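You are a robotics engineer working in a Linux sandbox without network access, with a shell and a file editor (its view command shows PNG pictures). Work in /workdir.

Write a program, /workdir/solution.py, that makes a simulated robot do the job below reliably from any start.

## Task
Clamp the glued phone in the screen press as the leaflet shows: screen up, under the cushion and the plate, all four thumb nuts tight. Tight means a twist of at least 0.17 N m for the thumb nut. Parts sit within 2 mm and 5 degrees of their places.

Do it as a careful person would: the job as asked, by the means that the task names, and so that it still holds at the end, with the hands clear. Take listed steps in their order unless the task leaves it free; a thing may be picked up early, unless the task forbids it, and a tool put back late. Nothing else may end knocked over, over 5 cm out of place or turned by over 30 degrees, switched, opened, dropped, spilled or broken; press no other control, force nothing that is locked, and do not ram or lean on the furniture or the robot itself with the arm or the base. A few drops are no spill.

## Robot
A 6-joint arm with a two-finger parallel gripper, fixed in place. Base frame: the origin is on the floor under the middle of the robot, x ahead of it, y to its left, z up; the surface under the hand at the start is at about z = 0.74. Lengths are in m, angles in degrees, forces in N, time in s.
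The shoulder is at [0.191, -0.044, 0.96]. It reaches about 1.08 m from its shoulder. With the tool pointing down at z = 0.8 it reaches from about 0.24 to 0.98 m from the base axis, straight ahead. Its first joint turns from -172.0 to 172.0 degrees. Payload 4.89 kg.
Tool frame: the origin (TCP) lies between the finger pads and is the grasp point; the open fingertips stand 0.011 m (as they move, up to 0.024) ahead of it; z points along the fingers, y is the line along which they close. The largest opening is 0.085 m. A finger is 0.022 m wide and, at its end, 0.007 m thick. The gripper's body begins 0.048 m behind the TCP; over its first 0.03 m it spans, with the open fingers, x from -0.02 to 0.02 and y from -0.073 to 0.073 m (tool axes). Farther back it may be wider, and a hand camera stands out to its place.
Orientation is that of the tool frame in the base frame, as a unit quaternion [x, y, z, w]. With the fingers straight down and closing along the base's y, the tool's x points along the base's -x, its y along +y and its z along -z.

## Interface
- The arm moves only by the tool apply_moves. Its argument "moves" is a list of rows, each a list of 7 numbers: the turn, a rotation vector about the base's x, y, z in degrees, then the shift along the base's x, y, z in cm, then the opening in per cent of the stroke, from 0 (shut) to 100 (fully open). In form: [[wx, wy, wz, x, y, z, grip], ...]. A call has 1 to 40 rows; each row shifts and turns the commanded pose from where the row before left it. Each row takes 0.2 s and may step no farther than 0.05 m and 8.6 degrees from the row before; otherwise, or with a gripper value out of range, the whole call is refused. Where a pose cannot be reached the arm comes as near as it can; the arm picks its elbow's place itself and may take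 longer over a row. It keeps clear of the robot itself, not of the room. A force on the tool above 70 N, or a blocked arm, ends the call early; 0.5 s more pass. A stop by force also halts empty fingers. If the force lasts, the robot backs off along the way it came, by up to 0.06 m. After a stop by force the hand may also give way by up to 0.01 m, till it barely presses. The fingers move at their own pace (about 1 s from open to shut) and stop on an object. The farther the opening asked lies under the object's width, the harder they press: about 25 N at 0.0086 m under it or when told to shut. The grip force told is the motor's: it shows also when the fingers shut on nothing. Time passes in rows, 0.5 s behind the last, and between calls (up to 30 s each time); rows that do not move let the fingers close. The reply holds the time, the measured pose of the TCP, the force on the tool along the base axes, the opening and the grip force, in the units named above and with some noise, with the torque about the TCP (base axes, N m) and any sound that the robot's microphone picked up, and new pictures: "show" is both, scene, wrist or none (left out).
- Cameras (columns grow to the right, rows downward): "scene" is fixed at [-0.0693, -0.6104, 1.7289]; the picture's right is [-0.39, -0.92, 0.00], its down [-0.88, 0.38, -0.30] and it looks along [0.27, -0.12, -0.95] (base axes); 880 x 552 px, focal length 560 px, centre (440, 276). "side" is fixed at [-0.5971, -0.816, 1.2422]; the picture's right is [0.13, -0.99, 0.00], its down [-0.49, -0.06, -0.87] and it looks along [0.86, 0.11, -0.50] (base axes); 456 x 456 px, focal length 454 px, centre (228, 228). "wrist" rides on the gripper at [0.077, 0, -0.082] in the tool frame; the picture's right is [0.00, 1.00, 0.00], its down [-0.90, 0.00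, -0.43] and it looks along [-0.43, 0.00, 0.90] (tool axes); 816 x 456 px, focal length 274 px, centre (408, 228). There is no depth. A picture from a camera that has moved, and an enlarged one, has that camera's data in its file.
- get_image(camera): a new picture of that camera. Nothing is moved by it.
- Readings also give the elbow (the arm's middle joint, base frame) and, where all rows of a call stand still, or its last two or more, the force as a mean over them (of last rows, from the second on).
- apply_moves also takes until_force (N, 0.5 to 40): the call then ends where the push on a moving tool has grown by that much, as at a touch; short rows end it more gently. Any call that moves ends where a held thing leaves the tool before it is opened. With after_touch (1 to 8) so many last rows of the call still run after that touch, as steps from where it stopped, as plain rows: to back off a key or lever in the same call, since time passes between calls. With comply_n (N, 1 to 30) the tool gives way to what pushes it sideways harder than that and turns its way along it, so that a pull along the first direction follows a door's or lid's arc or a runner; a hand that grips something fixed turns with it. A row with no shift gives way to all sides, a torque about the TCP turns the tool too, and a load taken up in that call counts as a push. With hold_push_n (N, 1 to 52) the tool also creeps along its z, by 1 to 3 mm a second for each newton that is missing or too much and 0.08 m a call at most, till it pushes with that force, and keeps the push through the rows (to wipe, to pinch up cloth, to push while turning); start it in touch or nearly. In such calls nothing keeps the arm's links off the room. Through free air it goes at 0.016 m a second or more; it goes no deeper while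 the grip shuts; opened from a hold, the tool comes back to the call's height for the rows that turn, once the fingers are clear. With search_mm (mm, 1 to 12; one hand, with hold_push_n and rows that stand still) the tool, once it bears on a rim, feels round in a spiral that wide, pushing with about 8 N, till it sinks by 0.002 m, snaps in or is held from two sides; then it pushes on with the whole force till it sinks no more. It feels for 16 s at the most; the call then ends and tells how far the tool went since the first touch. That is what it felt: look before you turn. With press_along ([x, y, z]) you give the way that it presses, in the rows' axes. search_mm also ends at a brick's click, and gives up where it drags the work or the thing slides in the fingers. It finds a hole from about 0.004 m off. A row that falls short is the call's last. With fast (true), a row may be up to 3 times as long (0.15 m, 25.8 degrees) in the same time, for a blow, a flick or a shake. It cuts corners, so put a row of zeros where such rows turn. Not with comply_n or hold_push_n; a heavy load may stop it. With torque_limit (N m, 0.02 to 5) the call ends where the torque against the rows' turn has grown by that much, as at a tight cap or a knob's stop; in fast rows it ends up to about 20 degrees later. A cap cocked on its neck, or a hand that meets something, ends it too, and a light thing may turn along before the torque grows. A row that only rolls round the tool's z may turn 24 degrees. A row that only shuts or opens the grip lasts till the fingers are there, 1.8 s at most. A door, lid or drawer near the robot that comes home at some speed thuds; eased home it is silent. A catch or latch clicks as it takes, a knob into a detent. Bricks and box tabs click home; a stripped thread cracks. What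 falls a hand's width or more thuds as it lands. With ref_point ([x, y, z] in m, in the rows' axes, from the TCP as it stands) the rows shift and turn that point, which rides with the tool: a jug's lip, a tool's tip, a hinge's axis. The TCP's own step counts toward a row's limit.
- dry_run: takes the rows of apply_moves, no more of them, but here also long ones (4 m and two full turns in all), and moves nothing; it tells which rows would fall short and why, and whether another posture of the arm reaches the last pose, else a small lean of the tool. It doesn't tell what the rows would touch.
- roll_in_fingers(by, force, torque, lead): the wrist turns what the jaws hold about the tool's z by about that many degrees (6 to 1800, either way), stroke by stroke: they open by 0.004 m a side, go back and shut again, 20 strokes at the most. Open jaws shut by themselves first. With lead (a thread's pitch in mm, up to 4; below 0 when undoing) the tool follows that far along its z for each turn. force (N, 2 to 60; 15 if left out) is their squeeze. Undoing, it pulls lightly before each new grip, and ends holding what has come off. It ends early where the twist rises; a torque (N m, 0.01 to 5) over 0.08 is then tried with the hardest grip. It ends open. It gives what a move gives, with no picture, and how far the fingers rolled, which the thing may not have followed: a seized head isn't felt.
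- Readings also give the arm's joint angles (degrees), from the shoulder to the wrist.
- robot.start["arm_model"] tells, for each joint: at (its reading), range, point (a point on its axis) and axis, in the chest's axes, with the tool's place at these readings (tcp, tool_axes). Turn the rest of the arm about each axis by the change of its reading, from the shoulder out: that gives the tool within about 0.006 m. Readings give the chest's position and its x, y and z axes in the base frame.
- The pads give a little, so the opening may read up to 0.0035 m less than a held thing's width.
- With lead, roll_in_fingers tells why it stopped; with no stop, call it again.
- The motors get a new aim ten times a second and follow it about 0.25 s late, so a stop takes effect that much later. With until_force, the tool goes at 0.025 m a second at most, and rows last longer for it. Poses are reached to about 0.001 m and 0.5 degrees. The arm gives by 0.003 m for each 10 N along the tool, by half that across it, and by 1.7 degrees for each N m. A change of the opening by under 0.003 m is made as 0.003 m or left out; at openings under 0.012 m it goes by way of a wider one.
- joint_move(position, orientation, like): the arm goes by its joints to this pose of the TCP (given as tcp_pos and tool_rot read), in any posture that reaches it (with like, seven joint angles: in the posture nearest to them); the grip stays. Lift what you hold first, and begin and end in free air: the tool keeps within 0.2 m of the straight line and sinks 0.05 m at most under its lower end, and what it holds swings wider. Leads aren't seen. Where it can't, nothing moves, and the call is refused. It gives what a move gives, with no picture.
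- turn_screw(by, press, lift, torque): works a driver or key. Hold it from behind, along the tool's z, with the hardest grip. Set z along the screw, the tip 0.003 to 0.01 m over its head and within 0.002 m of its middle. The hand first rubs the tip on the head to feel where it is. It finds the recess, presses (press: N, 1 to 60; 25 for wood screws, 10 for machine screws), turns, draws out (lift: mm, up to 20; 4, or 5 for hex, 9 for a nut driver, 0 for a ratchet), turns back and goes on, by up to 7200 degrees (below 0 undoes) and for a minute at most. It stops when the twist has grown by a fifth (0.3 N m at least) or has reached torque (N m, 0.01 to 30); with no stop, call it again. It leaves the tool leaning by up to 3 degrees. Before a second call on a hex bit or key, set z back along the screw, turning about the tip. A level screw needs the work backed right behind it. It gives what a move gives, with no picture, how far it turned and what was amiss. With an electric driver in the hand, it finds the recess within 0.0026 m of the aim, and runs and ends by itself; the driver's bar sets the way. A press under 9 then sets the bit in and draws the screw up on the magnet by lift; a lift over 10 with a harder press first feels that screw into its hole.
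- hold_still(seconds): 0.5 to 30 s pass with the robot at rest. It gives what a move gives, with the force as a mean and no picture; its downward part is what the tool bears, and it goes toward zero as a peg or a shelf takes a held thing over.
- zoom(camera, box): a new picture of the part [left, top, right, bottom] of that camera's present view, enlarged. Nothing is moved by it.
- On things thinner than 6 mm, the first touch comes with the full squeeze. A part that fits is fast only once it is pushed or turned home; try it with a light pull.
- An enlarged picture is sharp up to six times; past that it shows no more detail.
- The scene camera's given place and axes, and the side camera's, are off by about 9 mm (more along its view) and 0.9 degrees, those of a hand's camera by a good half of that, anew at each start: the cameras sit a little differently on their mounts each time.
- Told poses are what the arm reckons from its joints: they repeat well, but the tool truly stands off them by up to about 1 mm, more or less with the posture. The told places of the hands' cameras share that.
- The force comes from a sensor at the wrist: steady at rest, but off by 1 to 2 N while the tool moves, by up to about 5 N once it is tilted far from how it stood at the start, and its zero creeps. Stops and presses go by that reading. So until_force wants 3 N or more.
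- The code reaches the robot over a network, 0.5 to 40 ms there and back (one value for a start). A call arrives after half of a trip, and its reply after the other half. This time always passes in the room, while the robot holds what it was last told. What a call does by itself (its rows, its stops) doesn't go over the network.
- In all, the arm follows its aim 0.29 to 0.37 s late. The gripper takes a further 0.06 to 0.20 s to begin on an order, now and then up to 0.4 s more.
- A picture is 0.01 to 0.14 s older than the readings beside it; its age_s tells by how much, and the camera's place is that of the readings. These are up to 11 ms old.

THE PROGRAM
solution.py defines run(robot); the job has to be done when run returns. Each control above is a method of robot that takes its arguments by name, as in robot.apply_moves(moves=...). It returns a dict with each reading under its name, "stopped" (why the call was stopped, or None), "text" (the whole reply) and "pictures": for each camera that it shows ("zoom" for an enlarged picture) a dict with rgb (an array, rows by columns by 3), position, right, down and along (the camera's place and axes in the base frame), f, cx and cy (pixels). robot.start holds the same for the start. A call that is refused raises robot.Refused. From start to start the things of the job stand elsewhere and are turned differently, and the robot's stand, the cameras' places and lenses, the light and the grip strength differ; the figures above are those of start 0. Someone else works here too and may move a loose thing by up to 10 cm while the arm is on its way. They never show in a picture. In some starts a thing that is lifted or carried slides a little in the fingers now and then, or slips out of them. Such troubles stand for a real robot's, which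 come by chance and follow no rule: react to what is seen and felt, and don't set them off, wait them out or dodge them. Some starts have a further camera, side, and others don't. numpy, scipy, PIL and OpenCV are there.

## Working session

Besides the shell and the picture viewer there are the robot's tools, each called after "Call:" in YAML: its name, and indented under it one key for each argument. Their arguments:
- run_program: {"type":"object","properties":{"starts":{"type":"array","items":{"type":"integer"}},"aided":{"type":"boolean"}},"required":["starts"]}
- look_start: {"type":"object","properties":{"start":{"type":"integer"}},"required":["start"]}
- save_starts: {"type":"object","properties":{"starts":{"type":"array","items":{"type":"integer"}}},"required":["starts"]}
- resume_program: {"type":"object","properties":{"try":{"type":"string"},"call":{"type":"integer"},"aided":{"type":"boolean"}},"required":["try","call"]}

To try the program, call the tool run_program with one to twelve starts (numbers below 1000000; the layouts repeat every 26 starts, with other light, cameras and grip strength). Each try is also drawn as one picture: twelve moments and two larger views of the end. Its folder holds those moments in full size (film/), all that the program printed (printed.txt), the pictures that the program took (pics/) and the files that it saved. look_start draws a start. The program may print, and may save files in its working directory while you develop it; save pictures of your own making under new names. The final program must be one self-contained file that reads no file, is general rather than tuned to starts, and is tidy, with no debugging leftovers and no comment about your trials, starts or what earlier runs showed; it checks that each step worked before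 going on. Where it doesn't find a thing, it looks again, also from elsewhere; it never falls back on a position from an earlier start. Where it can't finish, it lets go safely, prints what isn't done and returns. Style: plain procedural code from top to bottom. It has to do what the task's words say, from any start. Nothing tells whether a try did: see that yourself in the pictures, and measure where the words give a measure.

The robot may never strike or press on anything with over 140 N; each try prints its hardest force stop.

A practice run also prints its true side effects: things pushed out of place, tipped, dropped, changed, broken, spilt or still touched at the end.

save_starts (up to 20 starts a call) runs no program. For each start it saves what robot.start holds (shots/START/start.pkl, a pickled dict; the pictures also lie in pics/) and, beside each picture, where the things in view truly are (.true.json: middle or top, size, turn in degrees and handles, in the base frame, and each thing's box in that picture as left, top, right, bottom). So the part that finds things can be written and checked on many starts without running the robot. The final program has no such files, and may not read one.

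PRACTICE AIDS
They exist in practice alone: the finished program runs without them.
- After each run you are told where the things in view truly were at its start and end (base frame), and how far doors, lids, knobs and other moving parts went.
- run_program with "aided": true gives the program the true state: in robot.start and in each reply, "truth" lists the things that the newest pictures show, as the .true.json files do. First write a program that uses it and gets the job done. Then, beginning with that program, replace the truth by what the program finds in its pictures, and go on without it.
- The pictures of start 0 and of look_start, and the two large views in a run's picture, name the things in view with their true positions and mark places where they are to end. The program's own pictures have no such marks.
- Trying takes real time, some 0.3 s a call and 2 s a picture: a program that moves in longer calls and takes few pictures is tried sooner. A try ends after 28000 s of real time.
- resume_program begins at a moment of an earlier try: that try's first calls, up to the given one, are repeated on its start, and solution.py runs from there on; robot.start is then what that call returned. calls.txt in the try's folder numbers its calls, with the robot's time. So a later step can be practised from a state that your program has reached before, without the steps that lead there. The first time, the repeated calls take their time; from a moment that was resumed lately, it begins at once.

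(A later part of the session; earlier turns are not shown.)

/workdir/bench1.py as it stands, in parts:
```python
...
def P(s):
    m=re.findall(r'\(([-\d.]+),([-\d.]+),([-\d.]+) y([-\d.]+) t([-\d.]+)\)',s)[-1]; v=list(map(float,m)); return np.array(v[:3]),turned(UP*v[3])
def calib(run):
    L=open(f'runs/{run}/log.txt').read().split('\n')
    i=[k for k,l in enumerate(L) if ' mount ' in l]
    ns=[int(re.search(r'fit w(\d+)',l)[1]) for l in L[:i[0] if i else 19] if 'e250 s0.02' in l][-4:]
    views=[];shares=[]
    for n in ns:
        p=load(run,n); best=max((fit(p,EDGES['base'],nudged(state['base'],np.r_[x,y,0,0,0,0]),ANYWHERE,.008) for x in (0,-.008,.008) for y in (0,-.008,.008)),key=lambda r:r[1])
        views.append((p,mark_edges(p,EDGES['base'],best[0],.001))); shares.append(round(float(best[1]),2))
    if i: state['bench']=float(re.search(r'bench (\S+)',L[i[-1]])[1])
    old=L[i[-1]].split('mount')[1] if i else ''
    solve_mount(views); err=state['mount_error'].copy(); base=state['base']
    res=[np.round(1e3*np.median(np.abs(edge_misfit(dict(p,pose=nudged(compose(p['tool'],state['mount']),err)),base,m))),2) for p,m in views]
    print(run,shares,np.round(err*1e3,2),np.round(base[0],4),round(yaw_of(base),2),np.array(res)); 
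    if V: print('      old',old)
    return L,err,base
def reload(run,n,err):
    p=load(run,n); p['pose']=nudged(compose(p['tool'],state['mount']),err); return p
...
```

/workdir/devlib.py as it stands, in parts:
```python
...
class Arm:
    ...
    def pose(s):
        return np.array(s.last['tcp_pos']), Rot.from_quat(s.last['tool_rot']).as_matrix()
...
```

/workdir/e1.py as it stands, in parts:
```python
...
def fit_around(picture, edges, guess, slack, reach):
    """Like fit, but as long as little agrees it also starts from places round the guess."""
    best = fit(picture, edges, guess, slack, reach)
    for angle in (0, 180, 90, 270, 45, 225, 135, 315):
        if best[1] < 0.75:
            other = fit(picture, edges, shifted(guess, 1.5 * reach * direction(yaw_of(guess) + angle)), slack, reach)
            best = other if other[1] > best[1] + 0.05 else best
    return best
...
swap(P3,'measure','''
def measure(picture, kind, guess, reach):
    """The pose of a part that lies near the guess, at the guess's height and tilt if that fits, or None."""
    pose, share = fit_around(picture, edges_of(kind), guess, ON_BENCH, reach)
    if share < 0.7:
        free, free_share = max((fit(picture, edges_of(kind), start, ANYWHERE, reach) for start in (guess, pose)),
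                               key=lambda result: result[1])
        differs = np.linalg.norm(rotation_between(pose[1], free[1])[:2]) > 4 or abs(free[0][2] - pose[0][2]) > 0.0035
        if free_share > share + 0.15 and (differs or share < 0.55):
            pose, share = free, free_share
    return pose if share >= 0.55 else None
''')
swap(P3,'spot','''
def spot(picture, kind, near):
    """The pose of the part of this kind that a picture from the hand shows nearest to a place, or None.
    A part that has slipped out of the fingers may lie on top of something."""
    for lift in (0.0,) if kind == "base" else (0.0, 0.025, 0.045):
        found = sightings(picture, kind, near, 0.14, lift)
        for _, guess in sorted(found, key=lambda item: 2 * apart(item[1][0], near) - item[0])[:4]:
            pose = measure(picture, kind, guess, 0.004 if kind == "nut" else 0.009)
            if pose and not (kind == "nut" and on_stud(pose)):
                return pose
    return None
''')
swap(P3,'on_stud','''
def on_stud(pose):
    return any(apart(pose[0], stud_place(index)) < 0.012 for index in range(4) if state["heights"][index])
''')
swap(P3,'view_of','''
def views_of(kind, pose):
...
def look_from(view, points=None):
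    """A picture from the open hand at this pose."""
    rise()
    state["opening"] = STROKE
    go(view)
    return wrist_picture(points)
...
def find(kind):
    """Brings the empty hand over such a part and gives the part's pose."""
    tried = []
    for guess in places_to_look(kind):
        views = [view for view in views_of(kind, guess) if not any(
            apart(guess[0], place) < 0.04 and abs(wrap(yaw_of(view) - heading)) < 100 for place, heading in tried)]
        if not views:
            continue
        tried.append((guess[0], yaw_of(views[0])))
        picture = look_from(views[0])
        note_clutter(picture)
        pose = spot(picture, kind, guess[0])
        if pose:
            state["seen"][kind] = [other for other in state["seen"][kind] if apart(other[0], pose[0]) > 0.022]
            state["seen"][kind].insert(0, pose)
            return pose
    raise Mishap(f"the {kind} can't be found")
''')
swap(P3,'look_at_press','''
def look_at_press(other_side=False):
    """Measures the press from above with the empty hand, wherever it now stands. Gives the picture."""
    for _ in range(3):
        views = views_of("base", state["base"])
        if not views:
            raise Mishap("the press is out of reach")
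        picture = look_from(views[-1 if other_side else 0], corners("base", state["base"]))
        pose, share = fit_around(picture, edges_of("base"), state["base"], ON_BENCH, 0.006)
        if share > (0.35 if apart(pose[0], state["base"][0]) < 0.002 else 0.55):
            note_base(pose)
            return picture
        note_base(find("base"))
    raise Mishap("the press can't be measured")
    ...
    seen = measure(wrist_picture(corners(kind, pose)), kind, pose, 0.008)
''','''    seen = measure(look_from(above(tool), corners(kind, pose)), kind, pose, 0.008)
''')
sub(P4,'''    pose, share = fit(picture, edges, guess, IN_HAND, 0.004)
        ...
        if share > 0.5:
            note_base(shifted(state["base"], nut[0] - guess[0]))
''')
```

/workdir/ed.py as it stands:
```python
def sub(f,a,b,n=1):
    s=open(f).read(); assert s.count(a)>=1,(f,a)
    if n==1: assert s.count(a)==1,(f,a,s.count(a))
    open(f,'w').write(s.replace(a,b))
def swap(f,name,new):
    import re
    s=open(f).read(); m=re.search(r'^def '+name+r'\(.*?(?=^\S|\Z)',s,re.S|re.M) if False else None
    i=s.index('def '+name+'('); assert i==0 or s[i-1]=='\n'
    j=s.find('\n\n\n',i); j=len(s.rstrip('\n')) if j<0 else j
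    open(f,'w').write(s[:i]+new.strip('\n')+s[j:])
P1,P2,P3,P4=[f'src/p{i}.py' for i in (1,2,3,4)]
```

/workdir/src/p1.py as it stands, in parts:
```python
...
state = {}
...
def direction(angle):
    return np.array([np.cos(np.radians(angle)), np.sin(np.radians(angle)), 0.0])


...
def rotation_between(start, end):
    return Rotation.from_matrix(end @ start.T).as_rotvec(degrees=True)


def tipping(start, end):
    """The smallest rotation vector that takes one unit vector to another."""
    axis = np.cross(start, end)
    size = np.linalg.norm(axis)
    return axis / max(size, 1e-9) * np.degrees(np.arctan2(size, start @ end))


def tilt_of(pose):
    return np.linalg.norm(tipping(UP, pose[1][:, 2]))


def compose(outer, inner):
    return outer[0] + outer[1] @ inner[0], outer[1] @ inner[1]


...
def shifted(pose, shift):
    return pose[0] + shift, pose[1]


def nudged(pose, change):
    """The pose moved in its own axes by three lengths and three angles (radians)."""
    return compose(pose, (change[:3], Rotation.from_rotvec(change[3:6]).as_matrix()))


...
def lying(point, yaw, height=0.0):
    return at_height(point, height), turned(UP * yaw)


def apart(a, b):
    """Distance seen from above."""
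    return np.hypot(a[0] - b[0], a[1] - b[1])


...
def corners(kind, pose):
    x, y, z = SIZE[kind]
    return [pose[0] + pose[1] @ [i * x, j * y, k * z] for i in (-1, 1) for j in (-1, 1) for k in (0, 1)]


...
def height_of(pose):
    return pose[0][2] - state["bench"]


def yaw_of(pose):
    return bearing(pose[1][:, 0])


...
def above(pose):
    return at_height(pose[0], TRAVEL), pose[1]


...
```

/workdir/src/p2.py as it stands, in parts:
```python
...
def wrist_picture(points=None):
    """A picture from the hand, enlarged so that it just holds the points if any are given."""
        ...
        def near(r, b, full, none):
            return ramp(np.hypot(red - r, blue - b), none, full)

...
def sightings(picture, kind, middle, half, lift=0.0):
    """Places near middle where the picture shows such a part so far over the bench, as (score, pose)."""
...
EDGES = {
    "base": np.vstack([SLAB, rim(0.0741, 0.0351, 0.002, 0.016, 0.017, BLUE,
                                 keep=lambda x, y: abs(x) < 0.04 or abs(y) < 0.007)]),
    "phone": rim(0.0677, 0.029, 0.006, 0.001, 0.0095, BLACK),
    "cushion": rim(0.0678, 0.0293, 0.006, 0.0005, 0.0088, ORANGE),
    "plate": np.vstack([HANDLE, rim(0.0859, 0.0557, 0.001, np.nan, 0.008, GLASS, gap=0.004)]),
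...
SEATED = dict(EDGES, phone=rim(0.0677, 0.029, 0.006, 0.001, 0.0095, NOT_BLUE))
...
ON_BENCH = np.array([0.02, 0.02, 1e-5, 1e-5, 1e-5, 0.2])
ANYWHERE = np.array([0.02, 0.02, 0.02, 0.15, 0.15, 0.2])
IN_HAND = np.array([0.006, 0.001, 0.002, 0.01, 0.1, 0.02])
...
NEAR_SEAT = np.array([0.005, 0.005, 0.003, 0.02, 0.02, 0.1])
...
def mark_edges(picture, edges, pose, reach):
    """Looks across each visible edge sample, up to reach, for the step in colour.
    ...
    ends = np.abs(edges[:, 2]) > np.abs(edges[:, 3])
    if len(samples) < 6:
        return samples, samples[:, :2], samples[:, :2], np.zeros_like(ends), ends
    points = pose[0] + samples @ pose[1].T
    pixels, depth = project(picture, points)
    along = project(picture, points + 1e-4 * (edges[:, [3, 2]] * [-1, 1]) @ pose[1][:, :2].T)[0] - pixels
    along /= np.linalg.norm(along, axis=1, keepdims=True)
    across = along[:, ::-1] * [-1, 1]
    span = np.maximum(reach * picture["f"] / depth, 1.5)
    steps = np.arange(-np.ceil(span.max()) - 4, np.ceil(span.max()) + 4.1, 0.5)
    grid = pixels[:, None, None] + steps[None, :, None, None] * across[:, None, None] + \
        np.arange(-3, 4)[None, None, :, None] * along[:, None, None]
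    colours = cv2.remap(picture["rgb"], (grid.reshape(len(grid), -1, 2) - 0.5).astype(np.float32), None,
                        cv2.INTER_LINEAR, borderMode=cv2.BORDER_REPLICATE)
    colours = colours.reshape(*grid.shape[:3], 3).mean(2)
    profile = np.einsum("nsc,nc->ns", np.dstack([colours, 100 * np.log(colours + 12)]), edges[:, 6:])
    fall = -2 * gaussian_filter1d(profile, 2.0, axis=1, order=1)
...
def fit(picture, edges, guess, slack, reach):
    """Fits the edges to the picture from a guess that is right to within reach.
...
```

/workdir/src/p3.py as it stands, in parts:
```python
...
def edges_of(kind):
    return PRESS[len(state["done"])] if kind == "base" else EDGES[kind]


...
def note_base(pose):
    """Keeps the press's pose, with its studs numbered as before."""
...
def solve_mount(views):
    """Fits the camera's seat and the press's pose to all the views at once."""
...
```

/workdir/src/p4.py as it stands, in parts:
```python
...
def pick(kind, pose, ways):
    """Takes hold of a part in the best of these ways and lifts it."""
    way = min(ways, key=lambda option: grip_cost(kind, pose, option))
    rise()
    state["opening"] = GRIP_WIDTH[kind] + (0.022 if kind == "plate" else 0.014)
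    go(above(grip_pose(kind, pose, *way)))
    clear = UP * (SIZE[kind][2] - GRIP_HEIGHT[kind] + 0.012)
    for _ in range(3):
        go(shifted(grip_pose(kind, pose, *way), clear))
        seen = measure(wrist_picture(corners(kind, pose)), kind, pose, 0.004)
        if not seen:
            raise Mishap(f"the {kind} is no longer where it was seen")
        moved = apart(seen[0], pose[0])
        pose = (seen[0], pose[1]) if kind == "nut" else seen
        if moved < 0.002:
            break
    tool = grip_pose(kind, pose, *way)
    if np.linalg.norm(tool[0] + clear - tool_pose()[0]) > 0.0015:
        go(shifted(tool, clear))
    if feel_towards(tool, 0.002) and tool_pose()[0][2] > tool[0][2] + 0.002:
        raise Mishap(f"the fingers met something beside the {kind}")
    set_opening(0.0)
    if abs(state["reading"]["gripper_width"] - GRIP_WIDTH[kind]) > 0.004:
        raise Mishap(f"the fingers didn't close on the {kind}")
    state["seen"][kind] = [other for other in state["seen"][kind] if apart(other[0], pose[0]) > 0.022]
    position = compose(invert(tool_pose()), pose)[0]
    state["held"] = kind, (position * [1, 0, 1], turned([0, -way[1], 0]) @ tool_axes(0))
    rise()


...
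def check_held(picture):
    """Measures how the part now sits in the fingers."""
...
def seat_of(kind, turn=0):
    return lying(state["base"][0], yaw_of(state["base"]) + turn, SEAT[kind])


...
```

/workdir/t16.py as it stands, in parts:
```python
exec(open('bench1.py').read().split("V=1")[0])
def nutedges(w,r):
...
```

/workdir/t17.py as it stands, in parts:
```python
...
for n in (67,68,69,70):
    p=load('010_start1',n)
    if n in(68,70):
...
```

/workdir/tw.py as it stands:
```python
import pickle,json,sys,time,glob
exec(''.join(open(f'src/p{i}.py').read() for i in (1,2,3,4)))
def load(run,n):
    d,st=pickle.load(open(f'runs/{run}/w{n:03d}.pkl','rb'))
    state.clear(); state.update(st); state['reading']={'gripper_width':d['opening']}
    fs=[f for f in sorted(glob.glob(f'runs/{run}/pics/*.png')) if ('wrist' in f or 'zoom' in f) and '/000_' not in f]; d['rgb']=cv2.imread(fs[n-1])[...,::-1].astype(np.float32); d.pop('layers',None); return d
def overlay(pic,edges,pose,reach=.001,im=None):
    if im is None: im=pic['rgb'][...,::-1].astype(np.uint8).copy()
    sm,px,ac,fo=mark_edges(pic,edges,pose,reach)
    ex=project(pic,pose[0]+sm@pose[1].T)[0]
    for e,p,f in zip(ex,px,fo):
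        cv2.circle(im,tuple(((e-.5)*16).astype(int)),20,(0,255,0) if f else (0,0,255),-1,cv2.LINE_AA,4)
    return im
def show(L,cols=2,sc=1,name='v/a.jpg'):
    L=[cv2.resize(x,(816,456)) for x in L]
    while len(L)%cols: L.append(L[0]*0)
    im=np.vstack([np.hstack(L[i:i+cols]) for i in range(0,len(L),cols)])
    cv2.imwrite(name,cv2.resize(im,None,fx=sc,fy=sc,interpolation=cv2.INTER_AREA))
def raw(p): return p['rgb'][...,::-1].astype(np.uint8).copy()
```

```bash
cd /workdir && python3 - <<'E'
exec(open('ed.py').read())
sub(P4,'''            note_base(shifted(state["base"], nut[0] - guess[0]))
''','')
E
cat > t18.py <<'E'
exec(open('bench1.py').read().split("V=1")[0]); V=0
rng=np.random.default_rng(0)
for run in sys.argv[1:]:
    run='010_start'+run
    L=open(f'runs/{run}/log.txt').read().split('\n')
    ns=[int(re.search(r'fit w(\d+)',l)[1]) for k,l in enumerate(L) if 'e250 s0.02' in l and ' go ' in L[k-1]][:4]
    if not ns:
        p=load(run,1); print(run,'spot',spot(p,'base',np.array([.1317,-.7711,.74]))); continue
    views=[];sh=[]
    for n in ns:
        p=load(run,n); pose,s=fit_around(p,EDGES['base'],state['base'],ANYWHERE,.009); sh.append(round(float(s),2)); views.append((p,mark_edges(p,EDGES['base'],pose,.001)))
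    b=[float(re.search(r'bench (\S+)',l)[1]) for l in L if ' mount ' in l]
    if b: state['bench']=b[-1]
    solve_mount(views); err=state['mount_error'].copy(); print(run,'cal',sh,np.round(err*1e3,1))
    top=[];neg=[];side=[];sneg=[];seat=[]
    for k,l in enumerate(L):
        m=re.search(r'fit w(\d+) e(\d+) s(\S+)',l)
        if not m: continue
        n=int(m[1])
        if any('look_at_press' in x for x in L[k-2:k]) and len(top)<12 and m[3]=='1e-05':
            p=reload(run,n,err); g=state['base']; pose,s=fit_around(p,edges_of('base'),g,ON_BENCH,.006); top.append(f"{len(state['done'])}:{s:.2f}/{1e3*apart(pose[0],g[0]):.1f}")
            for t in range(2):
                g2=shifted(pose,rng.uniform(.02,.06)*direction(yaw_of(pose)+rng.choice([0,180])+rng.normal(0,10)))
                q,s2=fit_around(p,edges_of('base'),g2,ON_BENCH,.006)
                if apart(q[0],pose[0])>.002: neg.append(round(float(s2),2))
        if m[3]=='0.003':
            p=reload(run,n,err); kind=state['done'][-1]; note_base(fit(p,edges_of('base'),state['base'],ON_BENCH,.006)[0]); st=seat_of(kind); pose,s=fit(p,SEATED[kind],st,NEAR_SEAT,.004)
            seat.append(f"{kind[:2]} {s:.2f} {np.round((pose[0]-st[0])*1e3,1)} {np.linalg.norm(rotation_between(pose[1],st[1])):.1f}")
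        if m[3]=='0.002' and m[2]!='72' and len(side)<4:
            p=reload(run,n,err); check_held(p); kind,h=state['held']; p['held']=kind,compose(p['tool'],h); hs=fit(p,EDGES[kind],p['held'][1],IN_HAND,.001)[1]
            b,s=fit_around(p,edges_of('base'),state['base'],ON_BENCH,.005); side.append(f"{kind[:2]} h{hs:.2f} {s:.2f}/{1e3*apart(b[0],state['base'][0]):.1f}")
            for t in range(2):
                g2=shifted(b,rng.uniform(.02,.06)*direction(yaw_of(b)+rng.choice([0,180])+rng.normal(0,10)))
                q,s2=fit_around(p,edges_of('base'),g2,ON_BENCH,.005)
                if apart(q[0],b[0])>.002: sneg.append(round(float(s2),2))
    print('  top',*top,'| neg',sorted(neg)[-4:]); print('  side',*side,'| neg',sorted(sneg)[-3:]); print('  seat',' | '.join(seat[:4]),flush=True)
E
(python3 t18.py 0 1 2 4 8 24 > o1.txt 2>&1 & python3 t18.py 10 11 12 15 18 21 > o2.txt 2>&1; wait); cat o1.txt o2.txt
```

```text
010_start0 cal [0.98, 0.86, 0.94, 0.95] [  2.5  -0.6   0.9 -12.    1.8  -5.4]
  top 0:0.87/0.2 1:0.86/0.3 1:0.85/0.6 2:0.79/0.5 3:0.99/1.0 3:0.99/0.2 3:0.99/0.7 3:0.96/0.1 3:0.99/0.4 3:0.99/0.1 3:0.82/0.7 3:0.79/0.6 | neg [0.48, 0.49, 0.55, 0.58]
  side ph h0.00 0.93/1.3 cu h0.00 0.92/1.3 pl h0.00 0.57/1.2 | neg [0.33, 0.34, 0.36]
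  seat ph 0.90 [-0.1 -0.5  0.7] 0.1 | cu 0.97 [0.6 0.2 0.3] 0.1 | pl 0.98 [-0.   0.   0.1] 0.2
010_start1 cal [0.97, 0.99, 0.97, 0.98] [ 0.3  3.6  7.  -5.1 -4.7  2.4]
  top 1:0.76/0.8 2:0.70/0.2 3:0.73/1.0 3:0.99/0.6 3:0.87/0.3 3:0.81/0.5 3:0.67/0.7 3:0.73/8.7 3:0.82/8.7 3:0.70/8.3 3:0.64/8.6 3:0.65/9.9 | neg [0.34, 0.36, 0.39, 0.5]
  side ph h0.00 0.99/1.2 cu h0.00 0.96/0.5 pl h0.00 0.55/1.5 | neg [0.15, 0.16, 0.21]
  seat ph 0.81 [-0.  -0.   0.8] 0.5 | cu 1.00 [0.2 0.1 0.9] 0.4 | pl 0.99 [-0.1  0.1  0.4] 0.4
010_start2 cal [0.97, 0.95, 0.89, 0.95] [ -2.2  -0.8   4.6 -10.3   7.5   0.6]
  top 0:0.85/0.4 1:0.83/0.3 2:0.79/0.4 3:0.97/0.9 3:0.98/0.4 3:0.91/0.5 3:0.88/0.4 3:0.82/0.5 | neg [0.32, 0.37, 0.43, 0.55]
  side ph h0.00 0.92/0.4 cu h0.00 0.91/0.4 pl h0.00 0.61/1.6 | neg [0.15, 0.18, 0.63]
  seat ph 0.88 [ 0.2 -0.2  0.6] 0.2 | cu 1.00 [-0.5  0.1  0.5] 0.3 | pl 0.99 [ 0.  -0.   0.1] 0.2
010_start4 cal [0.97, 0.91, 0.91, 0.96] [ 1.7 -3.6  5.   1.1  3.4 -8. ]
  top 1:0.81/0.2 2:0.78/0.6 3:0.99/0.5 3:1.00/0.4 3:0.86/0.6 3:0.79/0.6 3:0.79/0.2 3:0.84/2.4 3:0.82/8.7 | neg [0.35, 0.44, 0.52, 0.54]
  side ph h0.00 0.75/0.3 cu h0.00 0.89/0.4 pl h0.00 0.52/1.3 | neg [0.32, 0.39, 0.54]
  seat ph 0.95 [-0.3 -0.1  0.5] 0.5 | cu 0.87 [-0.3 -0.4  0.5] 0.4 | pl 1.00 [ 0.1  0.  -0.2] 0.1
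010_start8 cal [0.97, 0.83, 0.97, 0.93] [ 1.9 -0.5  1.2  1.5  3.4 -0.2]
  top 1:0.82/0.2 1:0.84/0.4 2:0.76/0.3 2:0.77/0.4 2:0.77/0.7 2:0.76/0.5 3:0.98/0.7 3:0.99/0.0 3:0.75/0.6 3:0.73/0.5 3:0.75/0.8 3:0.68/0.2 | neg [0.42, 0.44, 0.46, 0.54]
  side ph h0.00 0.86/0.2 cu h0.00 0.76/0.7 pl h0.00 0.55/1.0 pl h0.00 0.54/1.1 | neg [0.19, 0.42, 0.54]
  seat ph 0.73 [0.  0.6 0.5] 0.5 | cu 0.93 [-0.4  0.4  0.8] 0.3 | pl 0.99 [-0.  -0.  -0.1] 0.3
010_start24 spot (array([ 0.13898355, -0.7776461 ,  0.73690323]), array([[ 0.70266606, -0.7114811 ,  0.00741918],
       [ 0.71137587,  0.70269545,  0.01278584],
       [-0.01431031, -0.00370635,  0.99989073]]))
010_start10 cal [0.97, 0.92, 0.9, 0.95] [  3.3  -5.9  -9.1  -4.5  -0.  -13.8]
  top 1:0.83/2.1 2:0.78/3.1 1:0.77/4.1 1:0.84/4.3 2:0.78/4.2 1:0.78/4.4 2:0.77/3.8 1:0.77/4.1 2:0.78/4.2 1:0.79/4.4 2:0.77/3.2 | neg [0.53, 0.54, 0.54, 0.55]
  side ph h0.00 0.89/1.1 cu h0.00 0.81/3.0 cu h0.00 0.86/3.4 cu h0.00 0.87/3.6 | neg [0.58, 0.62, 0.73]
  seat ph 0.76 [0.4 0.5 0.8] 0.4 | cu 0.96 [1.2 0.1 0.3] 1.0 | cu 0.95 [1.4 0.3 0.4] 1.0 | cu 0.95 [ 1.4 -0.4  0.4] 0.9
010_start11 cal [0.94, 0.88, 0.94, 0.94] [  5.4  -3.3  -0.3 -14.  -15.7   0.7]
  top 0:0.84/0.6 1:0.80/2.1 0:0.83/2.0 0:0.81/2.3 0:0.79/0.6 0:0.79/0.7 | neg [0.32, 0.35, 0.42, 0.44]
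  side ph h0.00 0.85/1.5 | neg [0.13, 0.35]
  seat ph 0.70 [ 0.3  0.1 -0.1] 0.4
010_start12 cal [0.97, 0.98, 0.96, 0.91] [ 9.3 -1.9  0.5 -6.3 -5.1 -3.9]
  top | neg []
  side | neg []
  seat 
010_start15 cal [0.97, 0.97, 0.96, 0.99] [ 0.   0.3 11.2  0.5 -1.8 10.6]
  top 1:0.83/0.2 2:0.79/1.0 2:0.80/0.1 2:0.77/0.2 3:0.95/0.6 3:0.96/0.1 3:0.92/0.5 3:0.90/0.4 3:0.84/0.1 | neg [0.52, 0.52, 0.52, 0.53]
  side ph h0.00 0.91/0.2 cu h0.00 0.89/1.2 pl h0.00 0.57/1.3 pl h0.00 0.59/1.5 | neg [0.29, 0.29, 0.41]
  seat ph 0.58 [ 0.1 -0.5  2.5] 1.9 | cu 0.99 [-0.3  0.1  0.6] 0.5 | pl 0.89 [ 0.  -0.  -0.3] 0.2
010_start18 cal [0.98, 0.86, 0.97, 0.93] [-1.6 -0.7 -6.4 -0.  -8.6  0.5]
  top 1:0.85/0.2 2:0.80/1.1 1:0.77/2.8 2:0.77/2.4 1:0.79/2.9 2:0.80/3.3 1:0.77/2.5 2:0.79/3.9 1:0.77/2.4 2:0.75/4.5 1:0.79/2.5 2:0.79/2.9 | neg [0.52, 0.53, 0.54, 0.55]
  side ph h0.00 0.95/0.4 cu h0.00 0.87/1.0 cu h0.00 0.91/2.6 cu h0.00 0.91/2.3 | neg [0.36, 0.36, 0.65]
  seat ph 0.90 [-0.1  0.1  0.6] 0.2 | cu 0.95 [0.5 0.1 0.4] 0.2 | cu 0.86 [ 0.3 -0.5  0.5] 0.1 | cu 0.90 [0.  0.1 0.4] 0.5
010_start21 cal [0.97, 0.95, 0.98, 0.92] [-4.3  3.   4.6  3.8  0.2 -2.9]
  top 0:0.96/17.2 1:0.86/0.3 2:0.79/0.3 3:0.92/0.6 3:0.96/0.2 3:0.94/0.3 3:0.88/0.4 3:0.08/13.1 3:0.03/4.5 3:0.08/12.8 3:0.05/7.5 3:0.07/12.3 | neg [0.5, 0.52, 0.53, 0.53]
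  side ph h0.00 0.96/0.7 cu h0.00 0.94/0.2 pl h0.00 0.58/1.3 | neg [0.21, 0.42, 0.72]
  seat ph 0.80 [ 0.1 -0.3  0.6] 0.3 | cu 0.97 [ 0.3 -0.3  0.6] 0.1 | pl 0.99 [0.  0.  0.2] 0.3
```

```bash
cd /workdir && python3 - <<'E'
exec(open('ed.py').read())
sub(P3,"< 0.002 else 0.55):","< 0.002 else 0.6):")
E
cat > t19.py <<'E'
exec(open('bench1.py').read().split("V=1")[0]); V=0
ims=[]
for run in ('010_start15','010_start11','010_start8','010_start10'):
    L,err,base=calib(run)
    n=[int(re.search(r'fit w(\d+)',l)[1]) for l in L if 's0.003 ' in l][0]
    p=reload(run,n,err); note_base(fit(p,edges_of('base'),state['base'],ON_BENCH,.006)[0]); st=seat_of('phone'); pose,s=fit(p,SEATED['phone'],st,NEAR_SEAT,.004)
    ims.append(overlay(p,SEATED['phone'],pose))
show(ims)
E
python3 t19.py
```

```text
010_start15 [0.97, 0.97, 0.96, 0.99] [ 0.05  0.3  11.17  0.46 -1.79 10.61] [0.4675 0.3897 0.7402] 2.59 [0.11 0.04 0.06 0.07]Traceback (most recent call last):
  File "/workdir/t19.py", line 7, in <module>
    ims.append(overlay(p,SEATED['phone'],pose))
               ~~~~~~~^^^^^^^^^^^^^^^^^^^^^^^^
  File "<string>", line 9, in overlay
ValueError: too many values to unpack (expected 4)
```

View /workdir/v/a.jpg

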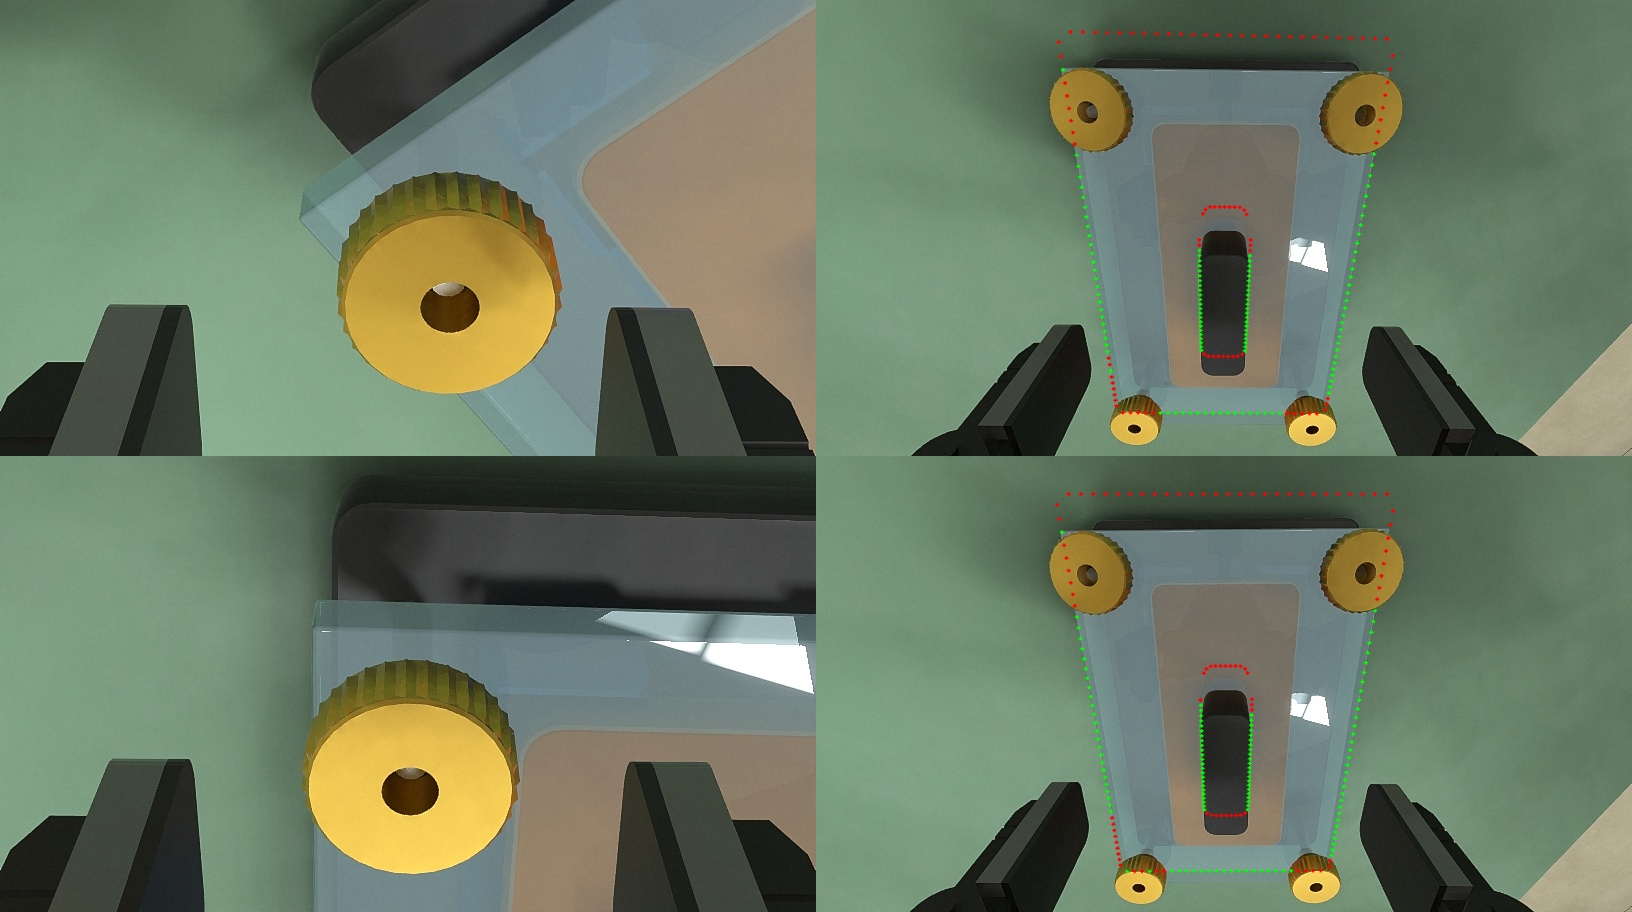

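```bash
cd /workdir && sed -i 's/sm,px,ac,fo=mark_edges/sm,px,ac,fo,_=mark_edges/' tw.py && python3 t19.py
```

```text
010_start15 [0.97, 0.97, 0.96, 0.99] [ 0.05  0.3  11.17  0.46 -1.79 10.61] [0.4675 0.3897 0.7402] 2.59 [0.11 0.04 0.06 0.07]
010_start11 [0.94, 0.88, 0.94, 0.94] [  5.36  -3.3   -0.31 -13.98 -15.73   0.68] [0.7671 0.1341 0.7405] 24.91 [0.15 0.15 0.14 0.09]
010_start8 [0.97, 0.81, 0.97, 0.93] [ 1.95 -0.48  1.25  1.5   3.37 -0.2 ] [ 0.3454 -0.7383  0.7407] 121.62 [0.15 0.12 0.09 0.14]
010_start10 [0.97, 0.92, 0.91, 0.95] [ 3.280e+00 -5.920e+00 -9.070e+00 -4.520e+00 -1.000e-02 -1.383e+01] [ 0.8172 -0.0097  0.74  ] -4.06 [0.09 0.12 0.11 0.08]
```

View /workdir/v/a.jpg

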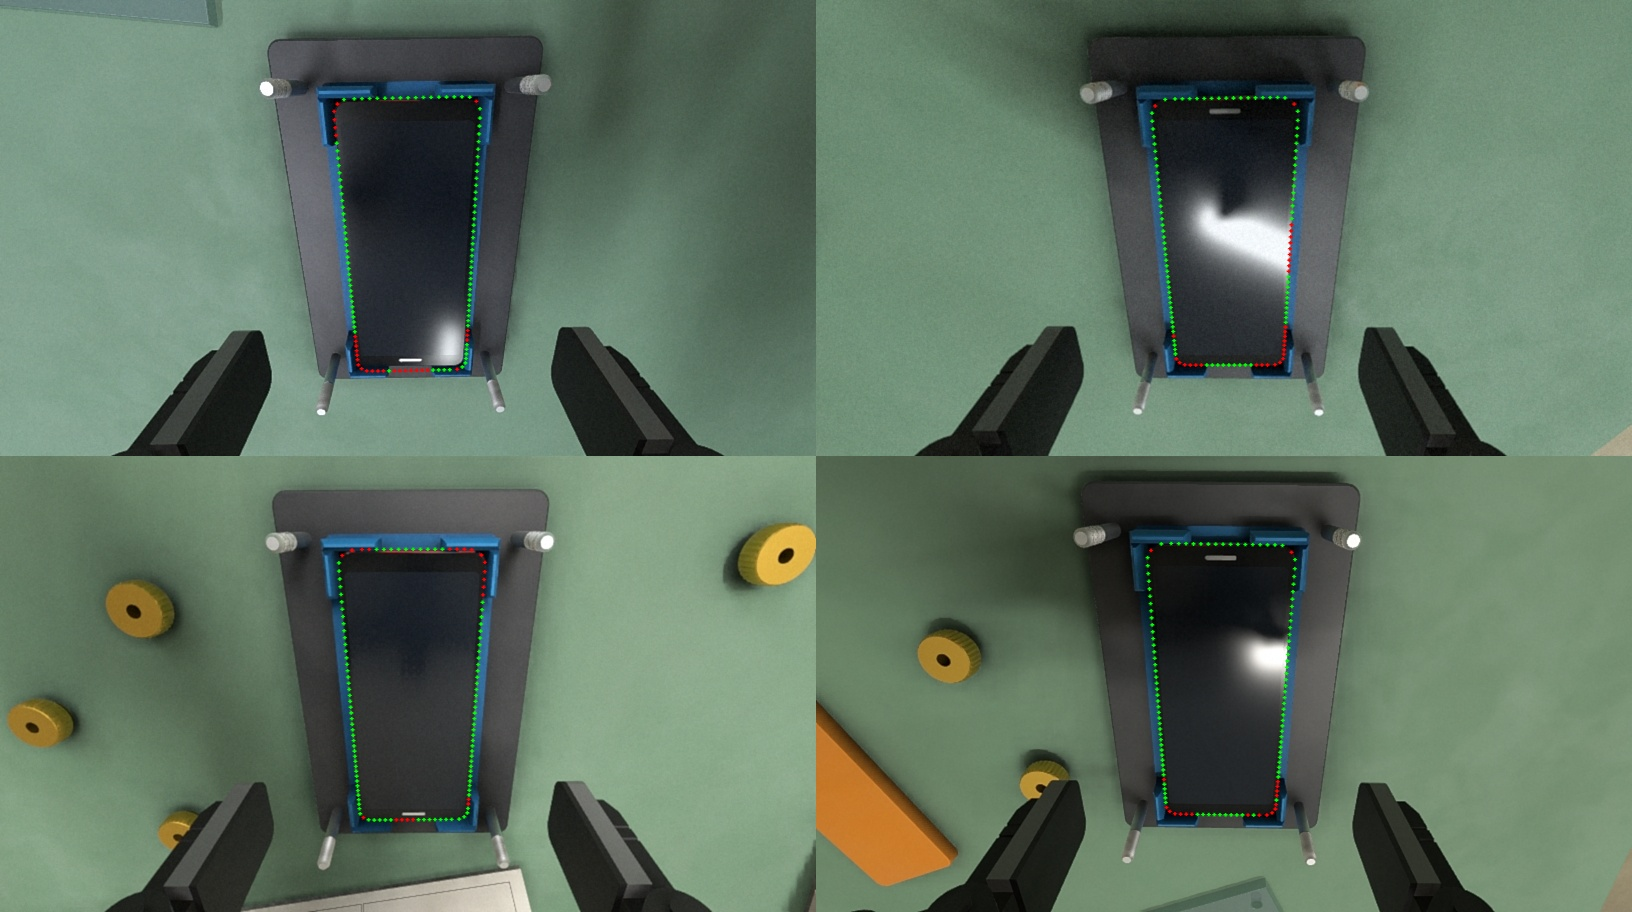

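```bash
cd /workdir && cat > t19.py <<'E'
exec(open('bench1.py').read().split("V=1")[0]); V=0
import io,contextlib
for r in (0,1,2,4,8,10,11,15,18,21):
    run=f'010_start{r}'
    with contextlib.redirect_stdout(io.StringIO()): L,err,base=calib(run)
    out=[]
    for n in [int(re.search(r'fit w(\d+)',l)[1]) for l in L if 's0.003 ' in l][:3]:
        p=reload(run,n,err); kind=state['done'][-1]; note_base(fit(p,edges_of('base'),state['base'],ON_BENCH,.006)[0]); st=seat_of(kind)
        pose,s=fit(p,SEATED[kind],st,ON_BENCH,.002)
        neg=[fit(p,SEATED[kind],nudged(st,np.r_[0,0,z,0,t,0]),ON_BENCH,.002)[1] for z,t in ((-.004,0),(-.004,.06),(-.008,0))]
        out.append(f"{kind[:2]} {s:.2f} {1e3*apart(pose[0],st[0]):.1f} neg {np.round(neg,2)}")
    print(r,' | '.join(out),flush=True)
E
python3 t19.py
```

```text
0 ph 0.74 0.6 neg [0.37 0.6  0.37] | cu 1.00 0.7 neg [0.47 0.7  0.47] | pl 0.97 0.0 neg [0.37 0.61 0.44]
1 ph 0.49 0.1 neg [0.34 0.35 0.25] | cu 0.67 0.3 neg [0.49 0.5  0.48] | pl 0.69 0.0 neg [0.43 0.41 0.43]
2 ph 0.78 0.3 neg [0.46 0.47 0.23] | cu 0.98 0.4 neg [0.49 0.48 0.49] | pl 0.97 0.0 neg [0.49 0.47 0.44]
4 ph 0.93 0.2 neg [0.37 0.5  0.24] | cu 0.86 0.3 neg [0.34 0.38 0.34] | pl 0.98 0.0 neg [0.46 0.48 0.44]
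8 ph 0.64 0.6 neg [0.44 0.45 0.37] | cu 0.80 0.3 neg [0.45 0.57 0.44] | pl 0.98 0.0 neg [0.3  0.61 0.49]
10 ph 0.75 0.8 neg [0.5  0.48 0.47] | cu 0.83 0.4 neg [0.28 0.36 0.24] | cu 0.84 0.7 neg [0.38 0.34 0.3 ]
11 ph 0.68 0.2 neg [0.51 0.56 0.32]
15 ph 0.57 0.2 neg [0.35 0.36 0.39] | cu 0.87 0.1 neg [0.34 0.43 0.28] | pl 0.92 0.0 neg [0.36 0.39 0.4 ]
18 ph 0.81 0.2 neg [0.46 0.48 0.47] | cu 0.95 0.5 neg [0.44 0.72 0.44] | cu 0.86 0.8 neg [0.36 0.63 0.36]
21 ph 0.65 0.6 neg [0.41 0.43 0.33] | cu 0.97 0.5 neg [0.46 0.44 0.48] | pl 0.91 0.0 neg [0.48 0.43 0.43]
```

```bash
cd /workdir && cat > t20.py <<'E'
exec(open('bench1.py').read().split("V=1")[0]); V=0
import io,contextlib
for r in (0,1,2,4,8,10,11,15,18,21):
    run=f'010_start{r}'
    with contextlib.redirect_stdout(io.StringIO()): L,err,base=calib(run)
    out=[]
    for n in [int(re.search(r'fit w(\d+)',l)[1]) for l in L if 's0.003 ' in l][:3]:
        p=reload(run,n,err); kind=state['done'][-1]; note_base(fit(p,edges_of('base'),state['base'],ON_BENCH,.006)[0]); st=seat_of(kind)
        t=time.time(); pose=spot(p,kind,st[0]); t=time.time()-t
        s=f"{kind[:2]} {t:.1f}s "+(f"{np.round((pose[0]-st[0])*1e3,1)} t{tilt_of(pose):.1f}" if pose else 'None')
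        if kind=='phone':
            q,sh=fit(p,EDGES[kind],st,NEAR_SEAT,.003); s+=f" B {sh:.2f} {np.round((q[0]-st[0])*1e3,1)} t{tilt_of(q):.1f}"
        out.append(s)
    print(r,' | '.join(out),flush=True)
E
python3 t20.py
```

```text
0 ph 3.1s [0.8 1.  8.2] t0.0 B 0.79 [-0.2 -0.4  1. ] t0.1 | cu 1.3s [0.6 0.2 0.3] t0.1 | pl 1.5s [ 5.7 -9.8 -3.9] t4.2
1 ph 1.8s [-41.  -86.6 -48.1] t0.4 B 0.78 [0.1 0.1 1.1] t0.6 | cu 1.3s [0.2 0.1 0.9] t0.5 | pl 3.0s [-0.1  0.1  0.4] t0.4
2 ph 1.7s [0.  0.6 4.9] t13.0 B 0.83 [ 0.1 -0.2  1.1] t0.1 | cu 0.7s [-0.5  0.1  0.5] t0.2 | pl 0.8s [ 70.4  23.9 -61.5] t1.3
4 ph 1.8s [-0.8  0.4  4.9] t10.2 B 0.84 [-0.4 -0.1  0.8] t0.2 | cu 0.8s [-0.3 -0.4  0.5] t0.3 | pl 0.9s [ 38.9  60.9 -59.3] t2.1
8 ph 1.8s [0.3 0.4 3.5] t7.2 B 0.69 [-0.1  0.7  0.9] t0.9 | cu 0.7s [-0.4  0.5  0.8] t0.3 | pl 0.9s [ 5.6 -8.9 -3. ] t4.2
10 ph 1.8s [-0.1  2.   8.2] t0.0 B 0.74 [0.4 0.5 1.1] t0.6 | cu 0.7s [1.2 0.1 0.3] t0.9 | cu 0.7s [1.4 0.3 0.4] t1.0Traceback (most recent call last):
  File "/workdir/t20.py", line 9, in <module>
    t=time.time(); pose=spot(p,kind,st[0]); t=time.time()-t
                        ~~~~^^^^^^^^^^^^^^
  File "<string>", line 749, in spot
  File "<string>", line 735, in measure
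  File "<string>", line 735, in <genexpr>
  File "<string>", line 598, in fit
  File "<string>", line 562, in mark_edges
cv2.error: OpenCV(4.12.0) /io/opencv/modules/imgproc/src/imgwarp.cpp:1713: error: (-215:Assertion failed) dst.cols < SHRT_MAX && dst.rows < SHRT_MAX && src.cols < SHRT_MAX && src.rows < SHRT_MAX in function 'remap'
```

```bash
cd /workdir && cat > e2.py <<'E'
exec(open('ed.py').read())
sub(P2,'span = np.maximum(reach * picture["f"] / depth, 1.5)','span = np.clip(reach * picture["f"] / depth, 1.5, 80)')
swap(P3,'measure','''
def measure(picture, kind, guess, reach):
    """The pose of a part that lies near the guess, and the share of its edges that agree.
    It keeps the guess's height and tilt unless the picture plainly tells otherwise."""
    flat, share = fit_around(picture, edges_of(kind), guess, ON_BENCH, reach)
    pose = flat
    for start in (guess, flat):
        if share < 0.75:
            free, free_share = fit(picture, edges_of(kind), start, ANYWHERE, reach)
            if free_share > share + 0.15 and min(corner[2] for corner in corners(kind, free)) > state["bench"] - 0.01:
                tipped = np.linalg.norm(tipping(flat[1][:, 2], free[1][:, 2])) > 3
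                pose, share = free if tipped or free[0][2] > flat[0][2] + 0.003 or height_of(flat) > 0.003 else flat, \\
                    free_share
    return pose, share
''')
swap(P3,'spot','''
def spot(picture, kind, near):
    """The pose of a part of this kind that a picture from the hand shows near a pose, or None.
    A part that has slipped out of the fingers may lie on top of something."""
    best, best_share = None, 0.55
    for lift in (0.0,) if kind == "base" else (0.0, 0.017, 0.03, 0.044):
        found = sorted(sightings(picture, kind, near[0], 0.14, lift),
                       key=lambda item: 2 * apart(item[1][0], near[0]) - item[0])
        for guess in [pose for _, pose in found[:4]] + [near] * (lift == 0):
            pose, share = measure(picture, kind, guess, 0.004 if kind == "nut" else 0.009)
            if share > best_share and not (kind == "nut" and on_stud(pose)):
                best, best_share = pose, share
                if share > (0.7 if abs(height_of(pose)) < 0.001 else 0.9):
                    return best
    return best
''')
sub(P3,"spot(picture, kind, guess[0])","spot(picture, kind, guess)")
sub(P4,'''        seen = measure(wrist_picture(corners(kind, pose)), kind, pose, 0.004)
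        if not seen:''','''        seen, share = measure(wrist_picture(corners(kind, pose)), kind, pose, 0.004)
        if share < 0.5:''')
sub(P4,'''    seen = measure(look_from(above(tool), corners(kind, pose)), kind, pose, 0.008)
    if not seen:''','''    seen, share = measure(look_from(above(tool), corners(kind, pose)), kind, pose, 0.008)
    if share < 0.5:''')
E
python3 e2.py; sed -i 's/spot(p,kind,st\[0\])/spot(p,kind,lying(st[0]+[.01,.01,0],yaw_of(st)+5))/' t20.py; python3 t20.py
```

```text
0 ph 5.4s [-21.9   7.5  27.2] t0.0 B 0.79 [-0.2 -0.4  1. ] t0.1 | cu 1.2s [0.6 0.2 0.3] t0.1 | pl 3.7s [-0.  0.  0.] t0.2
1 ph 6.2s [-4.6 -9.6  0.2] t0.0 B 0.78 [0.1 0.1 1.1] t0.6 | cu 1.2s [0.2 0.1 0.9] t0.5 | pl 3.6s [-0.1  0.1  0.4] t0.4
2 ph 5.7s [ 0.1 -0.2  1.1] t0.2 B 0.83 [ 0.1 -0.2  1.1] t0.1 | cu 1.2s [-0.5  0.1  0.5] t0.2 | pl 3.4s [ 0.  -0.   0.1] t0.2
4 ph 6.5s [7.2 5.9 0.2] t0.0 B 0.84 [-0.4 -0.1  0.8] t0.2 | cu 5.4s [-0.3 -0.4  0.5] t0.3 | pl 5.1s [ 0.   0.  -0.2] t0.1
8 ph 6.2s [ 1.4 23.2 30.1] t0.9 B 0.69 [-0.1  0.7  0.9] t0.9 | cu 1.2s [-0.4  0.5  0.8] t0.3 | pl 3.8s [-0.  -0.  -0.1] t0.3
10 ph 6.8s [ -2.8 -16.9  15.5] t3.4 B 0.74 [0.4 0.5 1.1] t0.6 | cu 1.2s [1.2 0.1 0.3] t0.9 | cu 1.3s [1.4 0.3 0.4] t1.0
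11 ph 7.3s [-0.3  0.6  3.6] t0.7 B 0.68 [-0.4  0.3  2.3] t1.7
15 ph 7.5s [ 18.3 -12.3  27.2] t0.0 B 0.72 [ 0.1 -0.2  1. ] t0.3 | cu 1.2s [-0.3  0.1  0.6] t0.1 | pl 7.4s [ 0.  -0.  -0.3] t0.2
18 ph 6.9s [0.  0.4 3.9] t6.6 B 0.74 [-0.2  0.1  0.9] t0.0 | cu 1.5s [0.5 0.1 0.4] t0.1 | cu 5.8s [ 0.3 -0.5  0.5] t0.1
21 ph 8.0s [ 0.  -0.6  1.5] t0.1 B 0.75 [ 0.  -0.6  1.2] t0.2 | cu 1.7s [ 0.3 -0.3  0.6] t0.2 | pl 7.0s [0.  0.  0.2] t0.3
```

```bash
cd /workdir && cat > e3.py <<'E'
exec(open('ed.py').read())
sub(P3,'''                if share > (0.7 if abs(height_of(pose)) < 0.001 else 0.9):''','''                if share > (0.66 if abs(pose[0][2] - guess[0][2]) < 0.003 and lift == 0 else 0.9):''')
E
python3 e3.py; sed -i 's/spot(p,kind,lying(st\[0\]+\[.01,.01,0\],yaw_of(st)+5))/spot(p,kind,st)/' t20.py; python3 t20.py > o1.txt &
cat > t21.py <<'E'
exec(open('bench1.py').read().split("V=1")[0]); V=0
import io,contextlib
for r in (0,1,2,4,8,10,11,15,18,21):
    run=f'010_start{r}'
    with contextlib.redirect_stdout(io.StringIO()): L,err,base=calib(run)
    out=[]
    for k,l in enumerate(L):
        m=re.search(r'sightings pic(\d+) (\w+) (\[.*?\]) 0.14',l)
        if not m or m[2]=='base': continue
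        p=reload(run,int(m[1]),err); kind=m[2]; near=lying(np.array(json.loads(m[3])),0)
        nxt=next((x for x in L[k+1:k+14] if '<- (' in x or ' go ' in x),''); old=P(nxt) if '<- (' in nxt else None
        t=time.time(); pose=spot(p,kind,near); t=time.time()-t
        out.append(f"{kind[:2]} {t:.1f}s "+('None' if not pose else f"{np.linalg.norm(pose[0]-old[0])*1e3:.1f}" if old else f"NEW h{height_of(pose):.3f} {apart(pose[0],near[0]):.3f}"))
    print(r,' | '.join(out),flush=True)
E
python3 t21.py; wait; cat o1.txt
```

```text
0 ph 0.9s 1.7 | ph 0.8s 1.3 | ph 0.9s 0.2 | cu 0.9s 0.1 | cu 1.3s 0.3 | pl 1.2s 0.2 | nu 0.1s 0.4 | nu 0.1s 0.3 | nu 0.2s 0.3 | nu 0.1s 0.4 | nu 0.1s 0.4 | nu 0.2s 0.5 | nu 0.2s 0.3
1 ph 1.2s 1.0 | cu 1.0s 0.2 | cu 0.8s 0.4 | pl 0.9s 0.3 | nu 0.1s 0.2 | nu 0.1s 0.3 | nu 0.1s 0.2 | nu 0.1s 0.3
2 ph 0.8s 0.2 | ph 0.9s 0.6 | cu 0.8s 0.2 | pl 0.9s 0.1 | nu 0.1s 0.3 | nu 0.1s 0.4 | nu 0.1s NEW h0.000 0.022 | nu 0.1s 0.4 | nu 0.1s 0.4
4 ph 0.9s 0.3 | cu 0.9s 0.4 | cu 0.9s 0.2 | pl 0.9s 0.1 | nu 0.1s 0.3 | nu 0.1s 0.4 | nu 0.2s 0.6 | nu 0.1s NEW h-0.000 0.011 | nu 1.5s None | nu 0.2s 0.7
8 ph 0.9s 0.3 | cu 0.9s 0.1 | cu 0.8s 0.1 | pl 1.0s 0.1 | pl 0.9s 0.1 | pl 0.9s 0.1 | pl 0.8s 0.1 | nu 0.1s 0.3 | nu 0.1s 0.4 | nu 0.3s 0.3 | nu 0.3s 92.8 | nu 0.3s NEW h-0.000 0.020 | nu 0.1s 0.3
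10 ph 1.0s 0.2 | cu 0.8s 0.1 | cu 1.2s 0.5 | cu 0.8s 0.2 | cu 1.2s 0.5 | cu 1.1s 0.5 | cu 1.2s 0.5
11 ph 0.8s 0.2 | ph 1.0s 5.7 | ph 7.6s NEW h0.045 0.024 | ph 6.0s NEW h0.017 0.065 | ph 6.4s 96.4 | ph 6.1s NEW h0.050 0.051 | ph 6.3s 96.8 | ph 6.4s NEW h0.050 0.051 | ph 6.3s 96.9 | ph 5.8s NEW h0.050 0.051 | ph 6.2s 96.7
15 ph 1.2s 0.4 | cu 0.8s 0.1 | pl 6.3s 0.9 | pl 1.4s 0.2 | pl 0.8s 0.2 | nu 0.1s 0.2 | nu 0.1s 0.3 | nu 0.3s 149.0 | nu 0.1s 0.2 | nu 0.1s 0.1
18 ph 0.8s 0.3 | cu 0.9s 0.6 | cu 0.9s 0.2 | cu 0.8s 0.1 | cu 1.2s 0.4 | cu 5.2s 0.4 | cu 1.2s 0.4 | cu 1.2s 0.4 | cu 1.1s 0.4
21 ph 0.9s 0.2 | ph 0.8s 0.1 | cu 0.9s 0.1 | pl 0.9s 0.1 | nu 0.1s 0.3 | nu 0.1s 0.3 | nu 0.1s 0.3
0 ph 2.4s [-0.2 -0.4  1. ] t0.1 B 0.79 [-0.2 -0.4  1. ] t0.1 | cu 1.2s [0.6 0.2 0.3] t0.1 | pl 1.6s [-0.  0.  0.] t0.0
1 ph 2.4s [0.3 0.4 1.2] t1.1 B 0.78 [0.1 0.1 1.1] t0.6 | cu 1.3s [0.2 0.1 0.9] t0.5 | pl 2.3s [-0.1  0.1  0.4] t0.4
2 ph 2.3s [ 0.1 -0.2  1.1] t0.2 B 0.83 [ 0.1 -0.2  1.1] t0.1 | cu 1.3s [-0.5  0.1  0.5] t0.2 | pl 1.7s [-0. -0. -0.] t0.0
4 ph 2.0s [-0.3 -0.   0. ] t0.0 B 0.84 [-0.4 -0.1  0.8] t0.2 | cu 1.4s [0.3 0.1 0. ] t0.0 | pl 1.7s [ 0.  0. -0.] t0.0
8 ph 6.5s [ 1.4 23.2 30.1] t0.9 B 0.69 [-0.1  0.7  0.9] t0.9 | cu 1.2s [-0.4  0.5  0.8] t0.3 | pl 1.7s [-0.  0. -0.] t0.0
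10 ph 2.4s [0.6 0.5 0. ] t0.0 B 0.74 [0.4 0.5 1.1] t0.6 | cu 1.3s [1.2 0.1 0.3] t0.9 | cu 1.3s [1.4 0.3 0.4] t1.0
11 ph 7.8s [ 0.2 -0.  -0. ] t0.0 B 0.68 [-0.4  0.3  2.3] t1.7
15 ph 6.8s [ 18.3 -12.3  27.2] t0.0 B 0.72 [ 0.1 -0.2  1. ] t0.3 | cu 1.2s [-0.3  0.1  0.6] t0.1 | pl 1.6s [-0.  0. -0.] t0.0
18 ph 2.3s [-0.2  0.1  1. ] t0.0 B 0.74 [-0.2  0.1  0.9] t0.0 | cu 1.2s [0.5 0.1 0.4] t0.1 | cu 4.7s [ 0.3 -0.5  0.5] t0.1
21 ph 2.2s [ 0.  -0.7  1.6] t0.2 B 0.75 [ 0.  -0.6  1.2] t0.2 | cu 1.3s [ 0.3 -0.3  0.6] t0.2 | pl 1.5s [-0. -0.  0.] t0.0
```

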